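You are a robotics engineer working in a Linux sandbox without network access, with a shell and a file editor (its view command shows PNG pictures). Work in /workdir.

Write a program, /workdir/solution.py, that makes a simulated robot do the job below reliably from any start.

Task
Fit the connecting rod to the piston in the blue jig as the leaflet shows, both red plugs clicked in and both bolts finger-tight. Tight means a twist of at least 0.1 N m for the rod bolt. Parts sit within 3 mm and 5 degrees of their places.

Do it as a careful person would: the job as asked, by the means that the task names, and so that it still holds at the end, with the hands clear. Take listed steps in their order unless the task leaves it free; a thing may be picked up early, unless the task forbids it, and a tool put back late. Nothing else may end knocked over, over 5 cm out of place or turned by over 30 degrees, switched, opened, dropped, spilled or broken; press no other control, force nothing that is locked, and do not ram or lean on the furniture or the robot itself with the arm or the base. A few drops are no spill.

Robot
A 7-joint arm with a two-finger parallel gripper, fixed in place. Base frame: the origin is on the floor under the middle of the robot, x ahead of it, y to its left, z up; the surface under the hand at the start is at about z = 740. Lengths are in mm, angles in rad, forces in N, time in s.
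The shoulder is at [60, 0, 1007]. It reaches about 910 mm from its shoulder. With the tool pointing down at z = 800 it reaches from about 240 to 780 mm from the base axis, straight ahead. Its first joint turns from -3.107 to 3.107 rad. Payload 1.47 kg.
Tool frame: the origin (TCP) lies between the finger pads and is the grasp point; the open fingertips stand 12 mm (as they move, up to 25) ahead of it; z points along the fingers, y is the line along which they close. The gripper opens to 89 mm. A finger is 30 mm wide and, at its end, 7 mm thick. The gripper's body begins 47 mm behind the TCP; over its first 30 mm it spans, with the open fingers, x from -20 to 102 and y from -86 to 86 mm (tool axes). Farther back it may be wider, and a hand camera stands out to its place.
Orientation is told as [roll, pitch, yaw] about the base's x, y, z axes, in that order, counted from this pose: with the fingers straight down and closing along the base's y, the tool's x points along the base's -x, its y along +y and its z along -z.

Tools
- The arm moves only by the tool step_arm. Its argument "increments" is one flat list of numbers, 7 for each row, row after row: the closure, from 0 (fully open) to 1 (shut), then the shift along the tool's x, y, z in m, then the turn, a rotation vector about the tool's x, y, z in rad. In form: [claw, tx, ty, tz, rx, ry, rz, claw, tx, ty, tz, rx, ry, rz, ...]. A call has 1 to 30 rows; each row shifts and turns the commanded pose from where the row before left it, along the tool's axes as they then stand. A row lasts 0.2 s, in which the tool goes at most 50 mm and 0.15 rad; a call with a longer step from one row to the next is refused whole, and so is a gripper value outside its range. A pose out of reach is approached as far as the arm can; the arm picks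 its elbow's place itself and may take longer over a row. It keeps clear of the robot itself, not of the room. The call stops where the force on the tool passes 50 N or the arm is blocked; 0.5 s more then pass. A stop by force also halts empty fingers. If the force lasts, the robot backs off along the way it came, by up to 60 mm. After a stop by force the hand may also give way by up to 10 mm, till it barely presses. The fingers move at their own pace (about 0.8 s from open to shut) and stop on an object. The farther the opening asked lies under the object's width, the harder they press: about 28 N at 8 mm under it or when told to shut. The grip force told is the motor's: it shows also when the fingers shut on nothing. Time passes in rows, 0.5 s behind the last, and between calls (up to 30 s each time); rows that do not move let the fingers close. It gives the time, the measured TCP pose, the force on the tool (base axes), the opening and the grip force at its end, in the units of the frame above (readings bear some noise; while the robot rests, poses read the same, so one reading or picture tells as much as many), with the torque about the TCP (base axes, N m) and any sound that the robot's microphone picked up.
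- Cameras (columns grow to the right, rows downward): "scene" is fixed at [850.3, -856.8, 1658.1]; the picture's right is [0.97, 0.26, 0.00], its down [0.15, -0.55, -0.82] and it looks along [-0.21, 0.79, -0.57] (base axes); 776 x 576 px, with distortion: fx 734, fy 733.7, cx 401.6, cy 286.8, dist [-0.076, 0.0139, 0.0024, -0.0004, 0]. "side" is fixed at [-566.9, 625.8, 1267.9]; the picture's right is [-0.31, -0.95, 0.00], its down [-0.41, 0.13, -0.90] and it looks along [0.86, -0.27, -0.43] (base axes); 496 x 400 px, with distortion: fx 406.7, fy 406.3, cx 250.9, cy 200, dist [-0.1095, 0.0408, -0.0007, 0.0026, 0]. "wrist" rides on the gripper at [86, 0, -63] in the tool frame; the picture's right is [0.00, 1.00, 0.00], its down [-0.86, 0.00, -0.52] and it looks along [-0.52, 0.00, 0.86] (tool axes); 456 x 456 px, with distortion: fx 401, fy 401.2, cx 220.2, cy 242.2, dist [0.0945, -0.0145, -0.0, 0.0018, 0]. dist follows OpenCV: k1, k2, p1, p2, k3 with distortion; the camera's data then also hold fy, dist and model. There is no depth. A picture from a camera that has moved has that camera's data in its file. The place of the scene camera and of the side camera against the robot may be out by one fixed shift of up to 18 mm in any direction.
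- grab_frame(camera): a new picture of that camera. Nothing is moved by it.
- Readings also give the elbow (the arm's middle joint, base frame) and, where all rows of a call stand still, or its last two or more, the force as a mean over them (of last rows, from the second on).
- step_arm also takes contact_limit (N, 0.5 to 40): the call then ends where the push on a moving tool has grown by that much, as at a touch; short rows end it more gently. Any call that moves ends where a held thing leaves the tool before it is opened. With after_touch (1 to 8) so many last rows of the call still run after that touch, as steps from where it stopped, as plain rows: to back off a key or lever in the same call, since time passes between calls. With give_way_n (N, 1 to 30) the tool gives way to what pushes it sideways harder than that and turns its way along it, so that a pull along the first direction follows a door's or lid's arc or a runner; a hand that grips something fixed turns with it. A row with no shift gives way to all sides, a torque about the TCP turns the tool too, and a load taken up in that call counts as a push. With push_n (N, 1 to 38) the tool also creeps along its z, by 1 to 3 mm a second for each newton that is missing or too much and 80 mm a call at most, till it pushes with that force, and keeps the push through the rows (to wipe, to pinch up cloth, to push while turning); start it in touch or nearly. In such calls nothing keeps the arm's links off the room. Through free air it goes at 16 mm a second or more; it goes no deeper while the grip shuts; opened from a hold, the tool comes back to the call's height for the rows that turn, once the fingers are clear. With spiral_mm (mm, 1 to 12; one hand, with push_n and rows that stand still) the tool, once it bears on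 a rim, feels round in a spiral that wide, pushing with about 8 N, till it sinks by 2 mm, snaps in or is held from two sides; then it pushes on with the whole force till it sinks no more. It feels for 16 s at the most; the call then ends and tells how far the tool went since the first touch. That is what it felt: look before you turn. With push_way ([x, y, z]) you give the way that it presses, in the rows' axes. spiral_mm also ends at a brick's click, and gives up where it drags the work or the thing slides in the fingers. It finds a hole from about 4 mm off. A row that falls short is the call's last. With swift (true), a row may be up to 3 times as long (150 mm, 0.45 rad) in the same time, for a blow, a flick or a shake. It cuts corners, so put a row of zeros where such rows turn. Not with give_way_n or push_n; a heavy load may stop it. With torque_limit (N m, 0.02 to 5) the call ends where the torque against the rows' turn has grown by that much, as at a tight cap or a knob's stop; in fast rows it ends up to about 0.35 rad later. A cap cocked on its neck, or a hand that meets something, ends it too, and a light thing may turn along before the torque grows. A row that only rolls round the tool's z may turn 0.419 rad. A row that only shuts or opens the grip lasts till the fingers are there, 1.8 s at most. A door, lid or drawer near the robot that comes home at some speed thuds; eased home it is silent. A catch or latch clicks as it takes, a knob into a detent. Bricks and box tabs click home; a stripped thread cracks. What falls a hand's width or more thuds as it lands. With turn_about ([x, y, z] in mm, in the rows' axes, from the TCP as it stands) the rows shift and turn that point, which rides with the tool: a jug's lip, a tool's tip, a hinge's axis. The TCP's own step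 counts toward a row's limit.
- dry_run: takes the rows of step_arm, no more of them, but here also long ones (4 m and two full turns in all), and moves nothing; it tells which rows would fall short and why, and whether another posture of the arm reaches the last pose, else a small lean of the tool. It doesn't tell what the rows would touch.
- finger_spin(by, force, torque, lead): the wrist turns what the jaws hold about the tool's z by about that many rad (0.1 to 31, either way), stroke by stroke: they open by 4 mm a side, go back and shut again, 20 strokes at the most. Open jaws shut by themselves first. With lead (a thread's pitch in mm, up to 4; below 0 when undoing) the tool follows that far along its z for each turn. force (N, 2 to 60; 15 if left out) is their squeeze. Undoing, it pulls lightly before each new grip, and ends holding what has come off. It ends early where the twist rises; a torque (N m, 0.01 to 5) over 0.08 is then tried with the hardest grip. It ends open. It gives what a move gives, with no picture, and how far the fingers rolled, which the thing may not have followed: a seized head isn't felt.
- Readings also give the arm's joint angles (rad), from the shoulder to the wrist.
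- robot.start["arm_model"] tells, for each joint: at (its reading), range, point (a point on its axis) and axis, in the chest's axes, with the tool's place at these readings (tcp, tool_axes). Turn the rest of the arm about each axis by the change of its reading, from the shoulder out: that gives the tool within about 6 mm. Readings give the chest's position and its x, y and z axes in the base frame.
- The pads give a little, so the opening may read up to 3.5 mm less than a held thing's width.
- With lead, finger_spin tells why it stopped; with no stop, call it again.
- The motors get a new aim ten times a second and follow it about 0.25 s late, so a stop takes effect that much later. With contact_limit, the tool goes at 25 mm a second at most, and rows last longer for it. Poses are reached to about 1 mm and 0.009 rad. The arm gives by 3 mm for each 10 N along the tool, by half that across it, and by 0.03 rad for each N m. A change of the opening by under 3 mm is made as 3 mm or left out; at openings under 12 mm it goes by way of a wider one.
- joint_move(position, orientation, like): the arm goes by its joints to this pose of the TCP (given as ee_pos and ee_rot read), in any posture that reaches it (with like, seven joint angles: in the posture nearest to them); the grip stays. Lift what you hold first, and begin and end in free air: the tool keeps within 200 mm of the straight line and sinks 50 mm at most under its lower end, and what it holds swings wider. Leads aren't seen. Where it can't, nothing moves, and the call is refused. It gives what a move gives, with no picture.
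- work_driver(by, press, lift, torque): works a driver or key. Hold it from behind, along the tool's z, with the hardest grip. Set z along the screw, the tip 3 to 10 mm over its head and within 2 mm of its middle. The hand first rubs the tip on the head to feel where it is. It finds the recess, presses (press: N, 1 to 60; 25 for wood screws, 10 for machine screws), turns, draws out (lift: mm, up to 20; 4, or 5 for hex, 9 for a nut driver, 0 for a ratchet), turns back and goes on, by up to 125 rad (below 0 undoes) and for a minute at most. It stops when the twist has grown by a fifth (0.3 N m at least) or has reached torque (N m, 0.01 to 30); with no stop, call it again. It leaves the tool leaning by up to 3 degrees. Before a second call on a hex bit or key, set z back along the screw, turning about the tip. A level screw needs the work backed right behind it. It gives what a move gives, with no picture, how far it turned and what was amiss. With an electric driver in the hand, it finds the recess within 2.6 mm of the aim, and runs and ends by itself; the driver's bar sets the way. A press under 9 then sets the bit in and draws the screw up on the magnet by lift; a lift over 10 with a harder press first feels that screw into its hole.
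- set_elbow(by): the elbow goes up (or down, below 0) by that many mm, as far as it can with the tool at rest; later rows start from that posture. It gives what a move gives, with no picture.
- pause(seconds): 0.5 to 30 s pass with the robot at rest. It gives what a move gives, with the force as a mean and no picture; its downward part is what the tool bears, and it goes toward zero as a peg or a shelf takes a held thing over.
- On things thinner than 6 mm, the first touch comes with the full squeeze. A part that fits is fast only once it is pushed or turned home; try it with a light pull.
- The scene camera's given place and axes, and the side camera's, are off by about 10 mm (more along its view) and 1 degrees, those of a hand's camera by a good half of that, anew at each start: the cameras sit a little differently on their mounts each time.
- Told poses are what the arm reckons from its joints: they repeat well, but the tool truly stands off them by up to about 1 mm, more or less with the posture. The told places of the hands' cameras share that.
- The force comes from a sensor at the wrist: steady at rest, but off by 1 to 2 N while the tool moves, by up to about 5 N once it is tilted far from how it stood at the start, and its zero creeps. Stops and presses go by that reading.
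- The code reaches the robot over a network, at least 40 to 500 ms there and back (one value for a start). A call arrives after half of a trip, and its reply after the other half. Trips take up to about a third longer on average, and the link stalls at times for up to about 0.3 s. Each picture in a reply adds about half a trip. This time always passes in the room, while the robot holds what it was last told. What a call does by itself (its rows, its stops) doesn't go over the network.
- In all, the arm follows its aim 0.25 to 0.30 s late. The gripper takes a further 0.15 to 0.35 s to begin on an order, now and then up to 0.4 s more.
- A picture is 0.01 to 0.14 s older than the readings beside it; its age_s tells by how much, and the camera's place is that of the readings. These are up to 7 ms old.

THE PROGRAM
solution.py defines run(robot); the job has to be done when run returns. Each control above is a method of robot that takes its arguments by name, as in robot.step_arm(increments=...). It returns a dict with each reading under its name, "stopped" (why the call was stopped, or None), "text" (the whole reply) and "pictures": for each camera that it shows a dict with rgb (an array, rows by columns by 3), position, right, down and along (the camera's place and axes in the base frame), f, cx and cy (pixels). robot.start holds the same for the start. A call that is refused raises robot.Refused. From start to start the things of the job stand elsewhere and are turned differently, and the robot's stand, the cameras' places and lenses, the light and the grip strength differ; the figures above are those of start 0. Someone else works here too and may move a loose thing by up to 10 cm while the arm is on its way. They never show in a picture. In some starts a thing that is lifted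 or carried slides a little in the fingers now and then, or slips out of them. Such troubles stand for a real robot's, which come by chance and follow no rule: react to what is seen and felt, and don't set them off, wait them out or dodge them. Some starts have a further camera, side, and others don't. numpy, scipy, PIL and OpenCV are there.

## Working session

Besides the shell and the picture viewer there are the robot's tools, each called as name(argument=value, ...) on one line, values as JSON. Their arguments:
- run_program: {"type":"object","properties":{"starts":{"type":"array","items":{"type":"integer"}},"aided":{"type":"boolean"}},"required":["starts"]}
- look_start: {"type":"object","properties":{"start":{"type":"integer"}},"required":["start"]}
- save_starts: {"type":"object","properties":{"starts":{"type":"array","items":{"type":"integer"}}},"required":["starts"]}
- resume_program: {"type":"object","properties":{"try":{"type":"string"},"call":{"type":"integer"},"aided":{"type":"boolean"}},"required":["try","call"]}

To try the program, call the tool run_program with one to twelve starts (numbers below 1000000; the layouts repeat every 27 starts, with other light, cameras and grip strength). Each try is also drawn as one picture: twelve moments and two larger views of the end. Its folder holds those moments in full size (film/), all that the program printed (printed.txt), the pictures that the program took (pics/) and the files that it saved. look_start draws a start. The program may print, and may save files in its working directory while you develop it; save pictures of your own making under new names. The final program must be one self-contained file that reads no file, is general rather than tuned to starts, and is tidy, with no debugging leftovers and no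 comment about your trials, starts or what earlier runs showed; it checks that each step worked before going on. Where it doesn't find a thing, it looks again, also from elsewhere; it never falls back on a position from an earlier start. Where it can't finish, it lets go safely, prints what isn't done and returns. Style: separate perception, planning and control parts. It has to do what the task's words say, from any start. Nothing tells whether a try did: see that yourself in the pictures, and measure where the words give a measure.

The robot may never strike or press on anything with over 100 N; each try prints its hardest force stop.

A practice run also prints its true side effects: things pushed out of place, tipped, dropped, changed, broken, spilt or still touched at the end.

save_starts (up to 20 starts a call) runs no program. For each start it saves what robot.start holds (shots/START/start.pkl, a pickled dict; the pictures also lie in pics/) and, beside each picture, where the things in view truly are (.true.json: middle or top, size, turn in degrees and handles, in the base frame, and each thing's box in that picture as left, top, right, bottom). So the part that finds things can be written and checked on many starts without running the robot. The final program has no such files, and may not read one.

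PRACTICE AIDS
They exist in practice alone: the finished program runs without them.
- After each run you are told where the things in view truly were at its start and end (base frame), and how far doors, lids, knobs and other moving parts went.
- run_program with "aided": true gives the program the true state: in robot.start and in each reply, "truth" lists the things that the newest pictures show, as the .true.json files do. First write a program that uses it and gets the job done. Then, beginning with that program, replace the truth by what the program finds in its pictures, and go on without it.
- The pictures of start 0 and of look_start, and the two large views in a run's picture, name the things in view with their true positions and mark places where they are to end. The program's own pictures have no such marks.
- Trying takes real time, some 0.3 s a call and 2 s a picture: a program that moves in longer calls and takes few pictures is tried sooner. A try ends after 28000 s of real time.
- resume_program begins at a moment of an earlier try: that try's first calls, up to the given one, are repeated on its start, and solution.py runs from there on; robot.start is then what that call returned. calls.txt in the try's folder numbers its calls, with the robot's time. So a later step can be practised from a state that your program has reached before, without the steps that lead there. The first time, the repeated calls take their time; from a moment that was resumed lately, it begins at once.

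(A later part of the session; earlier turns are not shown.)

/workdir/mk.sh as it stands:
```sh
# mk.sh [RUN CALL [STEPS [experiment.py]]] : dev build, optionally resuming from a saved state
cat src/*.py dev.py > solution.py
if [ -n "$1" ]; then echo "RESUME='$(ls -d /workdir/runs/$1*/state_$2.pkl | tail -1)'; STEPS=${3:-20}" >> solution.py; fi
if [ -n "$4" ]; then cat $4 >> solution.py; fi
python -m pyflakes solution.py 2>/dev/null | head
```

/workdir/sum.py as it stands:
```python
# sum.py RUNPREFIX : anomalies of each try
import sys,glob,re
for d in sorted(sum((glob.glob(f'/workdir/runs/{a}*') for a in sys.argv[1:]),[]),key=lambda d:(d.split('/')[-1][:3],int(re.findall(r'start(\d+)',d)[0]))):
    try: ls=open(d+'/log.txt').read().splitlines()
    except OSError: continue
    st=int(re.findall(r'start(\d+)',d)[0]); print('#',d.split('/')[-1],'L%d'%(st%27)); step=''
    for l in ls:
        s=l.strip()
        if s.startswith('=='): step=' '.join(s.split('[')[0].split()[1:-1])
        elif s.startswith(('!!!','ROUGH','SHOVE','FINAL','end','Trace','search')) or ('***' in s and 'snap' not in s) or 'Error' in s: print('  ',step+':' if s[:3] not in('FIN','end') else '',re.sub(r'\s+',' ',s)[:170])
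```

```bash
cd /workdir; cat src/q4_job.py; df -h /workdir | tail -1
```

```text
class Job:
    """Works through the leaflet: brings each part to its seat, makes it fast, and checks it."""

    TRIES = 7
    TIGHT = 0.15

    def __init__(self, arm, lookout):
        self.arm, self.lookout, self.scene, self.handler = arm, lookout, lookout.scene, Handler(arm, lookout)
        self.seats = assembly(self.scene.jig)
        self.to_do, self.to_rake = dict(self.seats), []

    def work(self):
        for name, seat in list(self.to_do.items()):
            for attempt in range(self.TRIES):
                try:
                    self.handler.recover()
                    self.fit(name, seat, 0.5 * attempt)
                    break
                except TROUBLES as setback:
                    print(f"{name}: {setback}")
            else:
                return
            del self.to_do[name]

    def fit(self, name, seat, boldness):
        if name not in self.scene.fitted:
            self.handler.fetch(seat, boldness)
            if seat.kind is ROD:
                self.rake_out()
            visit = self.insert(seat)
            self.scene.fitted[name] = Part(seat.kind, seat.short(visit.gap if seat.kind is PIN else 0))
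            self.handler.leave(visit)
        if seat.kind is PIN:
            self.push_home(name, seat, boldness)
        elif seat.kind is BOLT:
            self.tighten(name, seat, boldness)
        elif name == "lower shell":
            self.level(name, seat, boldness)
        elif seat.kind is not PLUG:
            self.check(name, seat, 4.5 if seat.kind is SHELL else 2.6, rad(12 if seat.kind is SLEEVE else 7))
        if seat.kind is ROD and boldness < 1.5:
            self.check_raking()
        if seat.kind in (CORE, CAP):
            with contextlib.suppress(Setback):
                self.centre_core(boldness)

    def space_ahead(self):
        """The room that the hand will have when the parts are fitted."""
        scene = self.scene
        built = [Part(seat.kind, seat.T) for seat in self.seats.values() if seat.kind is not BOLT]
        return Space(self.arm.kinematics, [*scene.obstacles(*scene.loose, *scene.fitted.values()), *built])

    def rake_out(self):
        """Pushes the parts that the fingers could not get at into the open, with the rod that is in the hand."""
        handler, ahead = self.handler, self.space_ahead()
        stuck = [part for part in self.scene.loose if is_stuck(ahead, part)]
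        self.to_rake = [part.kind for part in stuck]
        for part in stuck:
            def frees(by):
                return within_grasp(ahead, part, by) and within_grasp(ahead, part, 0.8 * by)

            with contextlib.suppress(Setback):
                if handler.holds_firmly() and not (handler.shove(part, frees) or handler.shove(part)):
                    self.to_rake.remove(part.kind)

    def check_raking(self):
        """Looks where the raked parts went; if one is still stuck, the rod has to come out again."""
        self.handler.recover()
        for part in self.scene.loose:
            if part.kind in self.to_rake and is_stuck(self.space_ahead(), part):
                self.scene.loose.append(self.scene.fitted.pop("rod"))
                raise Setback(f"it is needed once more, to rake the {part.kind.name} out")

    def insert(self, seat):
        """Brings the load into its seat, lining it up anew where it does not go in; gives the visit."""
        arm, handler = self.arm, self.handler
        for _ in range(3):
            visit = handler.line_up(seat)
            if (self.click_in if seat.kind is PLUG else self.put_in)(visit, seat):
                return visit
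            if not handler.holds_load():
                raise Setback("it slipped out")
            arm.shift(-seat.way * ((arm.aim[:3, 3] - visit.loaded[:3, 3]) @ seat.way), 3, 25)
        raise Setback("it does not go in")

    def put_in(self, visit, seat):
        """Lowers or slides the load in, feeling for the hole if it lands on the rim; tells whether it went in."""
        arm, handler = self.arm, self.handler
        heavy = seat.kind in (ROD, PIN)
        beyond = 0 if seat.kind in (PIN, BOLT) or seat is self.seats["upper shell"] else visit.gap + 3
        if handler.advance(visit, seat.way, beyond, 8 if heavy else 4) > 1.8 and handler.holds_load():
            arm.feel_in(seat.way, 8 if heavy else 5, 3)
            if handler.holds_load():
                handler.sight_load(self.lookout.picture())
        if not handler.holds_load():
            return False
        part = handler.load.part_at(arm.T)
        short = (apply(seat.T, part.mesh.middle) - part.middle) @ seat.way
        aside, angle = seat.kind.misfit(part.T, seat.short(short))
        return short < visit.gap + 2.2 and aside < 3 and angle < rad(8)

    def click_in(self, visit, seat):
        """Presses a plug in, ever harder; tells whether it clicked."""
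        arm, handler, clicks = self.arm, self.handler, self.arm.clicks
        handler.advance(visit, seat.way, 6, 8)
        for force in (12, 22, 36):
            if arm.clicks == clicks and handler.holds_load():
                arm.feel_in(seat.way, force, 2.5)
        if arm.clicks > clicks:
            arm.rest(2)
            arm.shift(arm.force / 6, 1.5, 20)
        return arm.clicks > clicks

    def reach_for(self, name, seat, holds, boldness):
        """Brings the empty hand to where it goes in to work on a fitted part with one of the holds."""
        holds.cost = holds.cost + boldness * DICE.random(len(holds))
        visit = visit_with(self.handler.space(self.scene.fitted[name]), seat, holds, AS_IT_IS)
        if visit is None:
            raise Setback("the hand cannot get at it")
        self.handler.approach(visit.loaded, visit.loaded_q, visit.width)
        self.handler.aim_by_sight(visit, self.lookout.picture())
        return visit

    def push_home(self, name, seat, boldness):
        """Pushes the pin to the piston's middle with the fingertips."""
        pin = self.scene.fitted[name]
        run = gap(pin.T, seat.T)[0] + 12
        visit = self.reach_for(name, Seat(PIN, seat.T, seat.way, [run], [(3, 0, 0)]), pin_pushes(), boldness)
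        short = self.handler.advance(visit, seat.way, 2.5, 20) + visit.gap
        pin.T = seat.short(max(short, 0))
        self.arm.shift(-seat.way * 16, 3, 20)
        if short > 2.8:
            raise Setback(f"it sticks {short:.0f} mm short of its place")

    def level(self, name, seat, boldness):
        """Presses the higher end of the lower shell flush with the rod's split face, till it lies level."""
        for allowed in (1, 1.5, 2, 2.5):
            views = self.check(name, seat, 5, rad(30))
            roll = shell_roll(seat, views, self.scene.bodies(self.scene.fitted[name]))
            if abs(roll) < rad(allowed):
                return
            visit = self.reach_for(name, Seat(SHELL, seat.T, -Z, [25], [(2, 0, 0)]), shell_presses(np.sign(roll)), boldness)
            self.handler.advance(visit, -Z, 8, 10)
            self.arm.slide(visit.loaded, 4, 30)
        raise Setback("it does not lie level")

    def centre_core(self, boldness):
        """Draws the core, and with it the shells, to the rod's middle by shutting the jaws on it, if it stands off."""
        arm, core, seat = self.arm, self.scene.fitted["core"], self.seats["core"]
        found = seated(seat, self.lookout.close_look(core, 2, (40, 60)), self.scene.bodies(core), 1.5)
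        if found.share > 0.22 and abs((found.middle - core.middle) @ self.scene.jig[:3, 0]) > 1:
            visit = self.reach_for("core", Seat(CORE, seat.T, -Z, [40], [(0, 0, 0)]), core_clamps(), boldness)
            if self.handler.advance(visit, -Z, 0, 5) < 2:
                arm.set_jaws(29)
                arm.set_jaws(visit.width)
            arm.slide(visit.loaded, 4, 10)

    def tighten(self, name, seat, boldness):
        """Screws a bolt in with the fingers till it is tight; one that has sunk past its thread is lifted into it."""
        self.check(name, seat, 9)
        arm, sunk = self.arm, gap(self.scene.fitted[name].T, seat.T)[0] < 3.5
        visit = self.reach_for(name, Seat(BOLT, seat.T, -Z, [35], [(0, 0, 0)]), bolt_turns(self.handler.space(), seat), boldness)
        if self.handler.advance(visit, -Z, 0, 5) > 2:
            arm.slide(visit.loaded, 4, 10)
            raise Setback("the fingers do not get round its head")
        if sunk:
            arm.set_jaws(0)
            arm.shift(12 * Z, 1, 5)
            arm.set_jaws(visit.width)
            arm.slide(visit.tool, 2, 5)
        tight = arm.screw(13, self.TIGHT, 11)
        arm.shift(35 * Z, 4, 10)
        if not tight:
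            raise Setback("it does not get tight")
        self.check(name, seat)

    def check(self, name, seat, slack=2.6, slant=rad(7)):
        """Looks whether a part sits in its seat, and gives the views; if it does not, it counts as loose again."""
        scene, part, views = self.scene, self.scene.fitted[name], []
        for slants in ((40, 60), (20, 50)):
            views += self.lookout.close_look(part, 2, slants)
            found = seated(seat, views, scene.bodies(part))
            distance, angle = seat.kind.misfit(found.T, seat.T)
            if found.share > 0.22 and distance < slack and angle < slant:
                part.T = found.T if distance > 2.6 else seat.T
                return views
        del scene.fitted[name]
        if found.share > 0.3:
            scene.loose.append(found)
            raise Setback(f"it sits {distance:.1f} mm and {math.degrees(angle):.0f} degrees off")
        self.lookout.search(seat.kind, part.middle)
        raise Setback("it is not in its place")

    def withdraw(self):
        """Empties the hand and draws the arm back from the bench."""
        self.handler.recover()
        self.handler.go_aloft()


def run(robot):
    arm = Arm(robot)
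    lookout = Lookout(arm)
    for attempt in range(3):
        try:
            lookout.survey(use_fixed_cameras=attempt == 0)
            break
        except TROUBLES as setback:
            print(f"survey: {setback}")
    if lookout.scene is None:
        print("Not done: nothing was fitted, as the jig was not found.")
        return
    job = Job(arm, lookout)
    job.work()
    try:
        job.withdraw()
    except TROUBLES as setback:
        print(f"withdrawing: {setback}")
    print(f"Not done: {', '.join(job.to_do)}." if job.to_do else "All parts are fitted.")
/dev/vda        252G  6.2G   75G   8% /
```

```bash
cd /workdir; sh mk.sh
```

```text
(no output)
```

run_program(starts=[115,113,116,117], aided=true)

```text
start 115: the program ran to its end; ended at 1541 s after 735 calls; force stops 0; side effects: none; picture: runs/061_start115/film.png
truly, at the start (base frame, mm): 
truly, at the end (base frame, mm): connecting rod middle [436.0, 360.0, 859.0], turned -90.0 degrees; rod bearing cap middle [436.0, 361.0, 953.0], turned 90.0 degrees; bare piston middle [436.0, 360.0, 790.0], turned -90.0 degrees; gudgeon pin middle [436.0, 359.0, 801.0], turned 90.0 degrees; bearing shell middle [437.0, 360.0, 923.0], turned -90.0 degrees; bearing shell middle [436.0, 359.0, 949.0], turned -90.0 degrees; yellow transit core middle [436.0, 359.0, 935.0], turned 90.0 degrees; red pin plug middle [436.0, 397.0, 801.0], turned 180.0 degrees; red pin plug middle [436.0, 323.0, 801.0], turned 0.0 degrees; rod bolt middle [400.0, 360.0, 947.0], turned 31.0 degrees; rod bolt middle [473.0, 360.0, 947.0], turned 88.0 degrees; orange rod stand middle [434.0, 197.0, 816.0], turned -92.0 degrees; narrow parts board middle [446.0, 69.0, 753.0], turned -90.0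 degrees
All parts are fitted.

start 113: the program ran to its end; ended at 1820 s after 914 calls; force stops 0; side effects: none; picture: runs/061_start113/film.png
truly, at the start (base frame, mm): connecting rod middle [644.0, 5.0, 831.0], turned -87.0 degrees; rod bearing cap middle [536.0, -220.0, 757.0], turned 106.0 degrees; bare piston middle [636.0, 160.0, 790.0], turned -90.0 degrees; gudgeon pin middle [485.0, 173.0, 753.0], turned 89.0 degrees; bearing shell middle [625.0, -140.0, 761.0], turned 102.0 degrees; bearing shell middle [746.0, -214.0, 753.0], turned -61.0 degrees; yellow transit core middle [671.0, -323.0, 768.0], turned -1.0 degrees; dowel sleeve middle [612.0, 263.0, 748.0], turned 4.0 degrees; dowel sleeve middle [746.0, 190.0, 748.0], turned 147.0 degrees; red pin plug middle [593.0, 372.0, 767.0], turned 82.0 degrees; red pin plug middle [519.0, -111.0, 767.0], turned 85.0 degrees; rod bolt middle [782.0, 318.0, 747.0], turned -130.0 degrees; rod bolt middle [642.0, 80.0, 747.0], turned -128.0 degrees; narrow parts board middle [609.0, -111.0, 753.0], turned -88.0 degrees; orange rod stand middle [654.0, 6.0, 816.0], turned -87.0 degrees
truly, at the end (base frame, mm): connecting rod middle [636.0, 160.0, 859.0], turned -91.0 degrees; rod bearing cap middle [636.0, 160.0, 953.0], turned 89.0 degrees; bare piston middle [636.0, 160.0, 790.0], turned -89.0 degrees; gudgeon pin middle [636.0, 159.0, 801.0], turned -90.0 degrees; bearing shell middle [635.0, 160.0, 923.0], turned 89.0 degrees; bearing shell middle [636.0, 160.0, 949.0], turned 90.0 degrees; yellow transit core middle [636.0, 159.0, 935.0], turned 89.0 degrees; dowel sleeve middle [599.0, 161.0, 937.0], turned 166.0 degrees; dowel sleeve middle [672.0, 160.0, 937.0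], turned -59.0 degrees; red pin plug middle [636.0, 197.0, 801.0], turned -179.0 degrees; red pin plug middle [636.0, 123.0, 801.0], turned 1.0 degrees; rod bolt middle [672.0, 160.0, 947.0], turned 127.0 degrees; rod bolt middle [599.0, 161.0, 947.0], turned -39.0 degrees; orange rod stand middle [654.0, 5.0, 816.0], turned -87.0 degrees
rod: the rod did not come up
rod: the rod did not come up
All parts are fitted.

start 116: the program ran to its end; ended at 2128 s after 932 calls; force stops 0; side effects: none; picture: runs/061_start116/film.png
truly, at the start (base frame, mm): connecting rod middle [656.0, -143.0, 831.0], turned -75.0 degrees; rod bearing cap middle [747.0, -390.0, 757.0], turned 6.0 degrees; bare piston middle [636.0, 10.0, 790.0], turned -90.0 degrees; gudgeon pin middle [523.0, -27.0, 754.0], turned 93.0 degrees; bearing shell middle [537.0, -138.0, 753.0], turned 59.0 degrees; bearing shell middle [686.0, -391.0, 753.0], turned -105.0 degrees; yellow transit core middle [592.0, -420.0, 768.0], turned 26.0 degrees; dowel sleeve middle [568.0, 224.0, 756.0], turned -66.0 degrees; dowel sleeve middle [761.0, -44.0, 748.0], turned 99.0 degrees; red pin plug middle [624.0, 220.0, 767.0], turned 83.0 degrees; red pin plug middle [529.0, -276.0, 767.0], turned 83.0 degrees; rod bolt middle [503.0, 273.0, 747.0], turned 130.0 degrees; rod bolt middle [501.0, 216.0, 747.0], turned 175.0 degrees; orange rod stand middle [666.0, -140.0, 816.0], turned -75.0 degrees
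truly, at the end (base frame, mm): connecting rod middle [636.0, 10.0, 859.0], turned -90.0 degrees; rod bearing cap middle [636.0, 10.0, 953.0], turned 90.0 degrees; bare piston middle [636.0, 10.0, 790.0], turned -90.0 degrees; gudgeon pin middle [636.0, 11.0, 801.0], turned -90.0 degrees; bearing shell middle [636.0, 11.0, 923.0], turned -91.0 degrees; bearing shell middle [635.0, 10.0, 949.0], turned -90.0 degrees; yellow transit core middle [636.0, 10.0, 935.0], turned 90.0 degrees; red pin plug middle [636.0, 47.0, 801.0], turned 0.0 degrees; red pin plug middle [636.0, -27.0, 801.0], turned 0.0 degrees; rod bolt middle [599.0, 11.0, 947.0], turned 129.0 degrees; rod bolt middle [672.0, 10.0, 947.0], turned -69.0 degrees; orange rod stand middle [666.0, -140.0, 816.0], turned -75.0 degrees
rod: it is needed once more, to rake the sleeve out
rod: it is needed once more, to rake the sleeve out
cap: the cap cannot be brought to its place as it is held
All parts are fitted.

start 117: the program ran to its end; ended at 1057 s after 449 calls; force stops 0; side effects: none; picture: runs/061_start117/film.png
truly, at the start (base frame, mm): connecting rod middle [440.0, 461.0, 831.0], turned -53.0 degrees; rod bearing cap middle [604.0, 227.0, 757.0], turned 35.0 degrees; bare piston middle [337.0, 563.0, 790.0], turned -45.0 degrees; gudgeon pin middle [135.0, 583.0, 761.0], turned -6.0 degrees; bearing shell middle [705.0, 295.0, 753.0], turned -107.0 degrees; bearing shell middle [628.0, 318.0, 753.0], turned -61.0 degrees; yellow transit core middle [493.0, 412.0, 771.0], turned 150.0 degrees; dowel sleeve middle [251.0, 612.0, 748.0], turned -52.0 degrees; dowel sleeve middle [345.0, 408.0, 748.0], turned 89.0 degrees; red pin plug middle [173.0, 684.0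, 767.0], turned 128.0 degrees; red pin plug middle [463.0, 294.0, 767.0], turned 133.0 degrees; rod bolt middle [155.0, 816.0, 747.0], turned 118.0 degrees; rod bolt middle [534.0, 564.0, 746.0], turned 130.0 degrees; orange rod stand middle [448.0, 467.0, 816.0], turned -53.0 degrees; narrow parts board middle [523.0, 361.0, 753.0], turned -40.0 degrees
truly, at the end (base frame, mm): connecting rod middle [337.0, 563.0, 859.0], turned -45.0 degrees; rod bearing cap middle [604.0, 227.0, 757.0], turned 35.0 degrees; bare piston middle [336.0, 563.0, 790.0], turned -46.0 degrees; gudgeon pin middle [135.0, 583.0, 761.0], turned -6.0 degrees; bearing shell middle [705.0, 295.0, 753.0], turned -107.0 degrees; bearing shell middle [628.0, 318.0, 753.0], turned -61.0 degrees; yellow transit core middle [493.0, 412.0, 771.0], turned 150.0 degrees; dowel sleeve middle [251.0, 612.0, 748.0], turned -52.0 degrees; dowel sleeve middle [345.0, 408.0, 748.0], turned 89.0 degrees; red pin plug middle [173.0, 684.0, 767.0], turned 128.0 degrees; red pin plug middle [463.0, 294.0, 767.0], turned 133.0 degrees; rod bolt middle [155.0, 816.0, 747.0], turned 118.0 degrees; rod bolt middle [585.0, 533.0, 747.0], turned -98.0 degrees; wide parts board middle [185.0, 701.0, 759.0], turned -45.0 degrees; orange rod stand middle [448.0, 467.0, 816.0], turned -53.0 degrees; rod leaflet middle [-52.0, 936.0, 873.0], turned -45.0 degrees
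rod: the rod did not come up
rod: it slipped out
dev stop
```

```bash
cd /workdir; python sum.py 061 2>&1 | cut -c1-220 | head -90; cat runs/061_start117/log.txt | cut -c1-220
```

```text
# 061_start113 L5
   rod: !!! the rod did not come up [c110 p28]
   rod: search None None
   rod: !!! the rod did not come up [c185 p48]
   rod: search None None
   rod: SHOVE? stuck False bolt [-166.2 138. 8. ] lying 0.44 18s
   rod: SHOVE? stuck False bolt [81.9 17.8 8.4] lying 0.48 39s
   pin: search pin [ -12.9 -150.9 13.7]
   rear bolt: ROUGH ('[-166.8 131.8 31.8] tilt 28 lean 1 cam -105', 'w 28.0 op 32', 'STAGE [451.6 -71.4 8.3]') 22s
   rear bolt: search bolt [439.4 -67. 5.9]
   rear bolt: ROUGH ('[90.4 5.3 31.4] tilt 2 lean -2 cam -0', 'w 52.0 op 56', 'STAGE [ 387.2 -101.9 8.3]') 47s
   rear bolt: search bolt [ 380.1 -112.5 12. ]
    FINAL pin [2 1 0]/3; lower shell [1 0 0]/1; core [ 2 1 -2]/8; upper shell [ 1 1 -1]/179;
    end [c914 p187] clock 1820 real 1706 cpu 352
# 061_start115 L7
   front bolt: ROUGH None 29s
   front bolt: SHOVE bolt [-299.5 -61.2 7.7] z[-0.56 0.81 -0.18] 0.52 ('[-271. -71.3 37.3] tilt 10 lean -0 cam 94', 0.0, array([ -64., -111.])) 23s
   front bolt: search bolt [-354.8 -179.2 10.1]
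   front bolt: ROUGH ('[-302.4 -73.6 32.6] tilt 17 lean 7 cam 14', 'w 52.0 op 56', 'STAGE [447.8 -4.5 8.4]') 25s
   front bolt: search bolt [460.6 -6.8 10. ]
    FINAL pin [ 1 -1 -1]/43; lower shell [ 0 0 -1]/2; core [ 1 -1 -2]/55; upper shell [ 1 -1 -1]/178;
    end [c735 p142] clock 1541 real 1473 cpu 268
# 061_start116 L8
   rod: SHOVE? stuck True cap [400.4 110.5 0. ] lying 0.49 14s
   rod: SHOVE? stuck True sleeve [ 54.5 124.7 7.9] lying 0.49 27s
   rod: SHOVE cap [400.4 110.5 0. ] lying 0.49 ('[340.8 106.6 138.5] tilt 26 lean -12 cam 6', 24.0, array([ 18., -32.])) 86s
   rod: SHOVE sleeve [ 54.5 124.7 7.9] lying 0.49 None 171s
   rod: SHOVE sleeve [ 54.5 124.7 7.9] lying 0.49 ('[ 66.8 112.2 145.5] tilt 19 lean 18 cam -152', 24.0, array([ 6., -21.])) 218s
   rod: search None [ 60.1 103.4 7.9]
   rod: search None [418.9 78.4 17. ]
   rod: SHOVE? stuck True sleeve [ 56.7 111.5 7.9] lying 0.50 33s
   rod: !!! it is needed once more, to rake the sleeve out [c213 p50]
   rod: SHOVE? stuck True sleeve [ 56.7 111.5 7.9] lying 0.50 31s
   rod: SHOVE sleeve [ 56.7 111.5 7.9] lying 0.50 None 89s
   rod: SHOVE sleeve [ 56.7 111.5 7.9] lying 0.50 ('[ 61.7 7.8 121.2] tilt 43 lean -43 cam 15', 24.0, array([11., 19.])) 212s
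   rod: search None [ 67.7 130.6 7.9]
   rod: SHOVE? stuck True sleeve [ 66.4 122.4 7.9] lying 0.48 31s
   rod: !!! it is needed once more, to rake the sleeve out [c297 p66]
   rod: SHOVE? stuck True sleeve [ 66.4 122.4 7.9] lying 0.48 28s
   rod: SHOVE sleeve [ 66.4 122.4 7.9] lying 0.48 None 182s
   rod: SHOVE sleeve [ 66.4 122.4 7.9] lying 0.48 None 258s
   rear sleeve: ROUGH ('[ 72.4 109.1 29.7] tilt 3 lean 0 cam -73', 'w 16.0 op 20', 'STAGE [ 200. -127. 8.]') 29s
   cap: search cap [410.3 83.1 17.1]
   cap: !!! the cap cannot be brought to its place as it is held [c713 p143]
    FINAL pin [0 0 0]/41; lower shell [0 0 0]/2; core [ 1 0 -2]/5; upper shell [ 1 -1 -1]/178;
    end [c932 p177] clock 2128 real 3483 cpu 1742
# 061_start117 L9
   rod: !!! the rod did not come up [c120 p28]
   rod: search None None
   rod: SHOVE? stuck True bolt [144.4 129.4 8.5] lying 0.40 20s
   rod: SHOVE? stuck False bolt [-311.5 39.6 8. ] lying 0.43 24s
   rod: SHOVE bolt [144.4 129.4 8.5] lying 0.40 ('[140.7 108.9 144.2] tilt 16 lean -1 cam -36', 24.0, array([97., -0.])) 57s
   rod: !!! it slipped out [c236 p58]
   rod: search None None
   rod: search rod None
   rod: !!! no rod is to be seen [c449 p114]
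    FINAL
    end [c449 p114] clock 1057 real 2098 cpu 1276
cal [-0. -0. -0.] r[-0.   0.  -0.3] mount [  0.1  -0.7 -12.2] r[ 0.6 -0.   0.3] 20
fixtures stand [145.   2.] wide board [-205.  -10.] narrow board [274. -11.] leaflet [-538.  -11.] 4s
cal [-0.1 -0.  -0.4] r[-0.   0.   0.1] mount [  0.1  -1.1 -11.8] r[ 0.6 -0.   0.4] 25
fixtures stand [146.   1.] wide board [-205.  -10.] narrow board [274. -12.] leaflet [-538.  -11.] 4s
review 25 new: plug [-204.8  -29.8   26.3] z[ 1.   -0.   -0.01] 0.52; plug [ 282.8 -101.    27. ] z[-1.  -0.1 -0. ] 0.49; core [217.4   4.5  30.7] z[-0.93 -0.25 -0.26] 0.61; pin [-156.8 -127.9   21.4] lying 0.53; sleeve 
== rod 0.0 [c99 p24] clock 157 real 227 cpu 78
  confirm True rod [145.1   1.4 168. ] z[-0.  0.  1.] 0.64 by 0.2 mm 0.2 deg [c111 p26]
  plan ('[145.1   1.4 161.4] tilt 0 lean 0 cam 82', 'w 24.0 op 37', '') 1s
  touch 14 [145.2   1.7 198.6] F[ 0.   0.1 -0.3] op 0.0 the held thing left the tool; the commanded p to go 127.8 [c120 p28]
  !!! the rod did not come up [c120 p28]
recover [145.2   1.7 198.6] F[ 0.   0.1 -0.3] op 0.0 the held thing left the tool; the commanded p [c120 p28]
search None None
  fixtures stand [146.   2.] wide board [-205.  -10.] narrow board [274. -12.] leaflet [-538.  -11.] 4s
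    confirm True plug [-204.8  -29.8   26.4] z[ 1.  0. -0.] 0.51 by 0.1 mm 0.6 deg [c177 p44]
    confirm True plug [ 282.6 -100.9   26.8] z[-1.  -0.1  0. ] 0.47 by 0.3 mm 0.4 deg [c177 p44]
    confirm True core [217.    5.2  30.2] z[-0.93 -0.25 -0.26] 0.60 by 0.9 mm 0.2 deg [c177 p44]
    confirm True pin [-156.9 -127.8   21.4] lying 0.50 by 0.2 mm 0.0 deg [c177 p44]
    confirm True sleeve [-95.1 -26.6   7.9] lying 0.56 by 0.4 mm 0.0 deg [c177 p44]
    confirm True cap [427.  -48.3   0.3] lying 0.55 by 0.1 mm 0.1 deg [c177 p44]
    confirm True sleeve [ 115.3 -103.8    7.9] lying 0.53 by 0.1 mm 0.0 deg [c177 p44]
    confirm True shell [379.5  32.    0.3] lying 0.62 by 0.3 mm 0.0 deg [c177 p44]
    confirm True shell [450.4  70.8  26.8] lying 0.58 by 0.2 mm 0.5 deg [c177 p44]
    confirm True bolt [144.4 129.4   8.5] lying 0.40 by 0.3 mm 0.9 deg [c177 p44]
    confirm True bolt [-311.5   39.6    8. ] lying 0.43 by 0.5 mm 0.5 deg [c177 p44]
    confirm True rod [144.4   1.6 168. ] z[-0. -0.  1.] 0.54 by 0.9 mm 0.5 deg [c177 p44]
  review 16 new:  doubts [[-183.0, -31.0], [294.0, -109.0], [240.0, -10.0]] lacking [] 15s [c177 p44]
== rod 0.5 [c177 p44] clock 299 real 326 cpu 101
  confirm True rod [144.8   1.8 167.8] z[-0. -0.  1.] 0.64 by 0.2 mm 0.4 deg [c184 p46]
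  plan ('[144.8   1.8 161.2] tilt 0 lean 0 cam 82', 'w 24.0 op 37', '') 1s
  picked op 24.1 refit 0.3 mm 0.2 deg [c194 p48]
  SHOVE? stuck True bolt [144.4 129.4   8.5] lying 0.40 20s
  SHOVE? stuck False bolt [-311.5   39.6    8. ] lying 0.43 24s
  pads 0.64 [-0.2 -0.1] -0.2 deg true [ 1. -1. -0.] tilt 0 p49
  SHOVE bolt [144.4 129.4   8.5] lying 0.40 ('[140.7 108.9 144.2] tilt 16 lean -1 cam -36', 24.0, array([97., -0.])) 57s
  pads 0.58 [-0.5 -0.2] -0.0 deg true [-0. -0. -0.] tilt 16 p50
  true_up 1.3 0.006 -> 0.5 0.006
  pads 0.60 [-0.3 -0.1] -0.2 deg true [ 0.  0. -0.] tilt 16 p51
  pads 0.59 [-0.   0.1] 0.0 deg true [ 0. -1. -1.] tilt 16 p52
  pads 0.58 [0.2 0.2] 0.1 deg true [ 1. -0.  0.] tilt 16 p53
  pads 0.57 [0.1 0.1] 0.0 deg true [ 0. -1. -0.] tilt 16 p54
  pads 0.56 [-0.2 -0.1] -0.0 deg true [ 0. -0.  0.] tilt 16 p55
  pads 0.54 [0.2 0.2] 0.1 deg true [ 1. -1. -0.] tilt 16 p56
  carried [  0.2   1.  189.5] tilt 0 lean 0 cam 90 gap 0 op 32.0 [c228 p56]
  pads 0.53 [-22.8   2. ] -24.1 deg true [ 1. 11. -9.] tilt 14 p57
  carried [  0.7  -7.7 194.8] tilt 24 lean 0 cam 90 gap 0 op 32.0 [c231 p57]
  jig seen [0.1 0.  0.6]
  true_up 1.5 0.003 -> 0.4 0.004
  touch 8 [  1.8  -5.5 214.8] F[0.1 0.3 1. ] op 0.0 the force on the tool changed by as much as w to go 5.9 [c236 p58]
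  advanced short 19.3 [  1.8  -5.5 214.8] F[0.1 0.3 1. ] op 0.0 the force on the tool changed by as much as w [c236 p58]
  !!! it slipped out [c236 p58]
recover [  1.8  -5.5 214.8] F[0.1 0.3 1. ] op 0.0 the force on the tool changed by as much as w [c236 p58]
search None None
  fixtures stand [145.   2.] wide board [-205.  -10.] narrow board [274. -12.] leaflet [-538.  -11.] 3s
    confirm True plug [-204.7  -29.7   26.4] z[ 1.    0.01 -0.  ] 0.48 by 0.1 mm 0.2 deg [c294 p74]
    confirm True plug [ 282.8 -100.9   26.9] z[-0.99 -0.1  -0.  ] 0.48 by 0.3 mm 0.3 deg [c294 p74]
    confirm True core [217.2   5.2  30.7] z[-0.93 -0.26 -0.27] 0.63 by 0.6 mm 0.5 deg [c294 p74]
    confirm True pin [-156.9 -127.7   21.4] lying 0.51 by 0.1 mm 0.3 deg [c294 p74]
    confirm True sleeve [-95.3 -26.4   7.9] lying 0.54 by 0.3 mm 0.0 deg [c294 p74]
    confirm True cap [427.1 -48.2   0.3] lying 0.56 by 0.1 mm 0.1 deg [c294 p74]
    confirm True sleeve [ 115.5 -103.7    8. ] lying 0.55 by 0.2 mm 0.0 deg [c294 p74]
    confirm True shell [379.8  32.3   0.3] lying 0.61 by 0.4 mm 0.3 deg [c294 p74]
    confirm True shell [450.2  71.1  26.8] lying 0.60 by 0.3 mm 0.3 deg [c294 p74]
    confirm False bolt [234.  129.4   8.5] lying 0.40 by 0.0 mm 0.0 deg [c294 p74]
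    confirm True bolt [-311.4   39.5    8. ] lying 0.44 by 0.1 mm 0.0 deg [c294 p74]
    confirm False rod [145.    1.3 168. ] z[-0. -0.  1.] 0.00 by 0.0 mm 0.0 deg [c294 p74]
  review 16 new: bolt [209.6 155.5   8.5] lying 0.49; shell [450.5  70.9  26.8] lying 0.59 doubts [[294.0, -112.0], [-117.0, -112.0], [-177.0, -28.0], [-54.0, 80.0], [-189.0, -7.0], [-126.0, 113.0], [135.0, 80.0], [240.0
    confirm True plug [ 283.  -100.7   27.3] z[-1.   -0.09 -0.  ] 0.50 by 0.5 mm 0.5 deg [c307 p77]
  review 3 new:  doubts [[153.0, -61.0], [168.0, -67.0], [189.0, -76.0], [291.0, -112.0], [174.0, -82.0], [267.0, -139.0], [204.0, -82.0], [222.0, 134.0], [183.0, -61.0], [306.0, -133.0], [321.0, 41.0], [285.0, -136.0], 
    confirm True plug [-203.7  -30.6   27.8] z[ 1.  0. -0.] 0.53 by 1.9 mm 0.1 deg [c321 p80]
    confirm True pin [-156.7 -127.8   21.5] lying 0.65 by 0.3 mm 0.3 deg [c321 p80]
    confirm True sleeve [-94.8 -26.1   7.9] lying 0.50 by 0.5 mm 0.0 deg [c321 p80]
  review 3 new:  doubts [[-111.0, -55.0], [-111.0, -73.0], [-114.0, -37.0], [-57.0, -73.0], [-114.0, -19.0], [-111.0, -91.0], [-114.0, -121.0], [-174.0, -37.0], [-195.0, -43.0], [-129.0, -130.0], [-153.0, -148.0], [-204.
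    confirm True plug [-204.7  -29.8   26.7] z[ 1. -0.  0.] 0.53 by 1.7 mm 0.4 deg [c331 p83]
    confirm True sleeve [-94.6 -26.3   7.9] lying 0.53 by 0.3 mm 0.0 deg [c331 p83]
  review 3 new:  doubts [[-72.0, -73.0], [-117.0, -85.0], [-117.0, -115.0], [-213.0, -106.0], [-144.0, -100.0], [-72.0, 14.0], [-213.0, -73.0], [-171.0, -106.0], [-117.0, -67.0], [-189.0, -7.0], [-132.0, -79.0], [-72.0, 
  review 3 new:  doubts [[-57.0, 74.0], [-69.0, 86.0], [-51.0, 89.0], [-33.0, 89.0], [-72.0, 59.0], [-117.0, 65.0], [-87.0, 158.0], [-126.0, 158.0], [-105.0, 158.0], [-66.0, 158.0], [-39.0, 158.0], [-12.0, 158.0], [-117.
== rod 1.0 [c340 p86] clock 751 real 1345 cpu 734
  search rod None
    fixtures stand [145.   2.] wide board [-205.  -10.] narrow board [274. -12.] leaflet [-538.  -11.] 4s
      confirm True plug [-204.6  -29.9   26.7] z[ 1.   -0.    0.01] 0.52 by 0.2 mm 0.3 deg [c395 p102]
      confirm True plug [ 282.8 -101.    27. ] z[-0.99 -0.1   0.  ] 0.45 by 0.4 mm 0.7 deg [c395 p102]
      confirm True core [217.9   5.2  30.8] z[-0.93 -0.25 -0.27] 0.61 by 0.7 mm 0.2 deg [c395 p102]
      confirm True pin [-157.  -127.7   21.4] lying 0.50 by 0.3 mm 0.3 deg [c395 p102]
      confirm True sleeve [-95.  -26.3   7.9] lying 0.53 by 0.4 mm 0.0 deg [c395 p102]
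      confirm True cap [427.  -48.1   0.3] lying 0.56 by 0.1 mm 0.0 deg [c395 p102]
      confirm True sleeve [ 115.6 -103.9    8. ] lying 0.53 by 0.2 mm 0.0 deg [c395 p102]
      confirm True shell [379.6  32.1   0.3] lying 0.59 by 0.3 mm 0.5 deg [c395 p102]
      confirm True shell [450.   71.   26.8] lying 0.55 by 0.2 mm 0.1 deg [c395 p102]
      confirm True bolt [-311.4   39.6    8. ] lying 0.45 by 0.0 mm 0.1 deg [c395 p102]
      confirm True bolt [209.7 155.6   8.6] lying 0.49 by 0.1 mm 0.1 deg [c395 p102]
      confirm True shell [450.1  71.   26.8] lying 0.56 by 0.5 mm 0.8 deg [c395 p102]
      confirm False rod [145.    1.2 168. ] z[-0. -0.  1.] 0.00 by 0.0 mm 0.0 deg [c395 p102]
    review 16 new: shell [450.6  71.   26.8] lying 0.60; shell [379.5  32.3   0.3] lying 0.62 doubts [[-180.0, -28.0], [294.0, -112.0], [-117.0, -115.0], [-183.0, -7.0], [240.0, -13.0], [-36.0, 92.0], [-15.0, 89.0], [186
      confirm True plug [-204.6  -29.7   26.9] z[ 1. -0.  0.] 0.53 by 0.3 mm 0.3 deg [c407 p105]
      confirm True sleeve [-94.6 -26.3   7.9] lying 0.50 by 0.4 mm 0.0 deg [c407 p105]
    review 3 new:  doubts [[-63.0, -73.0], [-75.0, 23.0], [-75.0, 41.0], [-72.0, 59.0], [-84.0, 8.0], [-69.0, -58.0], [-69.0, -25.0], [-66.0, 74.0], [-90.0, 29.0], [-69.0, -7.0], [-93.0, -10.0], [-54.0, 86.0], [-177.0, -
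      confirm True plug [ 282.9 -100.5   26.8] z[-1.  -0.1  0. ] 0.49 by 0.6 mm 0.4 deg [c422 p108]
    review 3 new:  doubts [[195.0, -76.0], [327.0, -70.0], [261.0, -139.0], [279.0, -139.0], [288.0, -112.0], [306.0, -136.0], [183.0, -64.0], [327.0, -40.0], [324.0, -133.0], [210.0, -82.0], [246.0, -1.0], [330.0, -94.0
      confirm True plug [-204.5  -29.9   27. ] z[ 1.  0. -0.] 0.54 by 0.2 mm 0.4 deg [c436 p111]
      confirm True pin [-156.7 -127.7   21.4] lying 0.59 by 0.2 mm 0.1 deg [c436 p111]
    review 3 new:  doubts [[-57.0, -73.0], [-117.0, -118.0], [-177.0, -31.0], [-132.0, -130.0], [-114.0, -88.0], [-114.0, -49.0], [-177.0, -13.0], [-45.0, -85.0], [-138.0, -145.0], [-168.0, -76.0], [-24.0, -85.0], [-114.
      confirm True plug [-204.8  -29.7   27.1] z[ 1. -0.  0.] 0.54 by 0.4 mm 0.3 deg [c449 p114]
    review 3 new:  doubts [[-75.0, 56.0], [-120.0, -64.0], [-72.0, 74.0], [-117.0, -82.0], [-81.0, 41.0], [-117.0, -46.0], [-213.0, -73.0], [-144.0, -103.0], [-120.0, 56.0], [-120.0, 74.0], [-78.0, -73.0], [-120.0, 38.0]
  !!! no rod is to be seen [c449 p114]
FINAL
end [c449 p114] clock 1057 real 2098 cpu 1276
```

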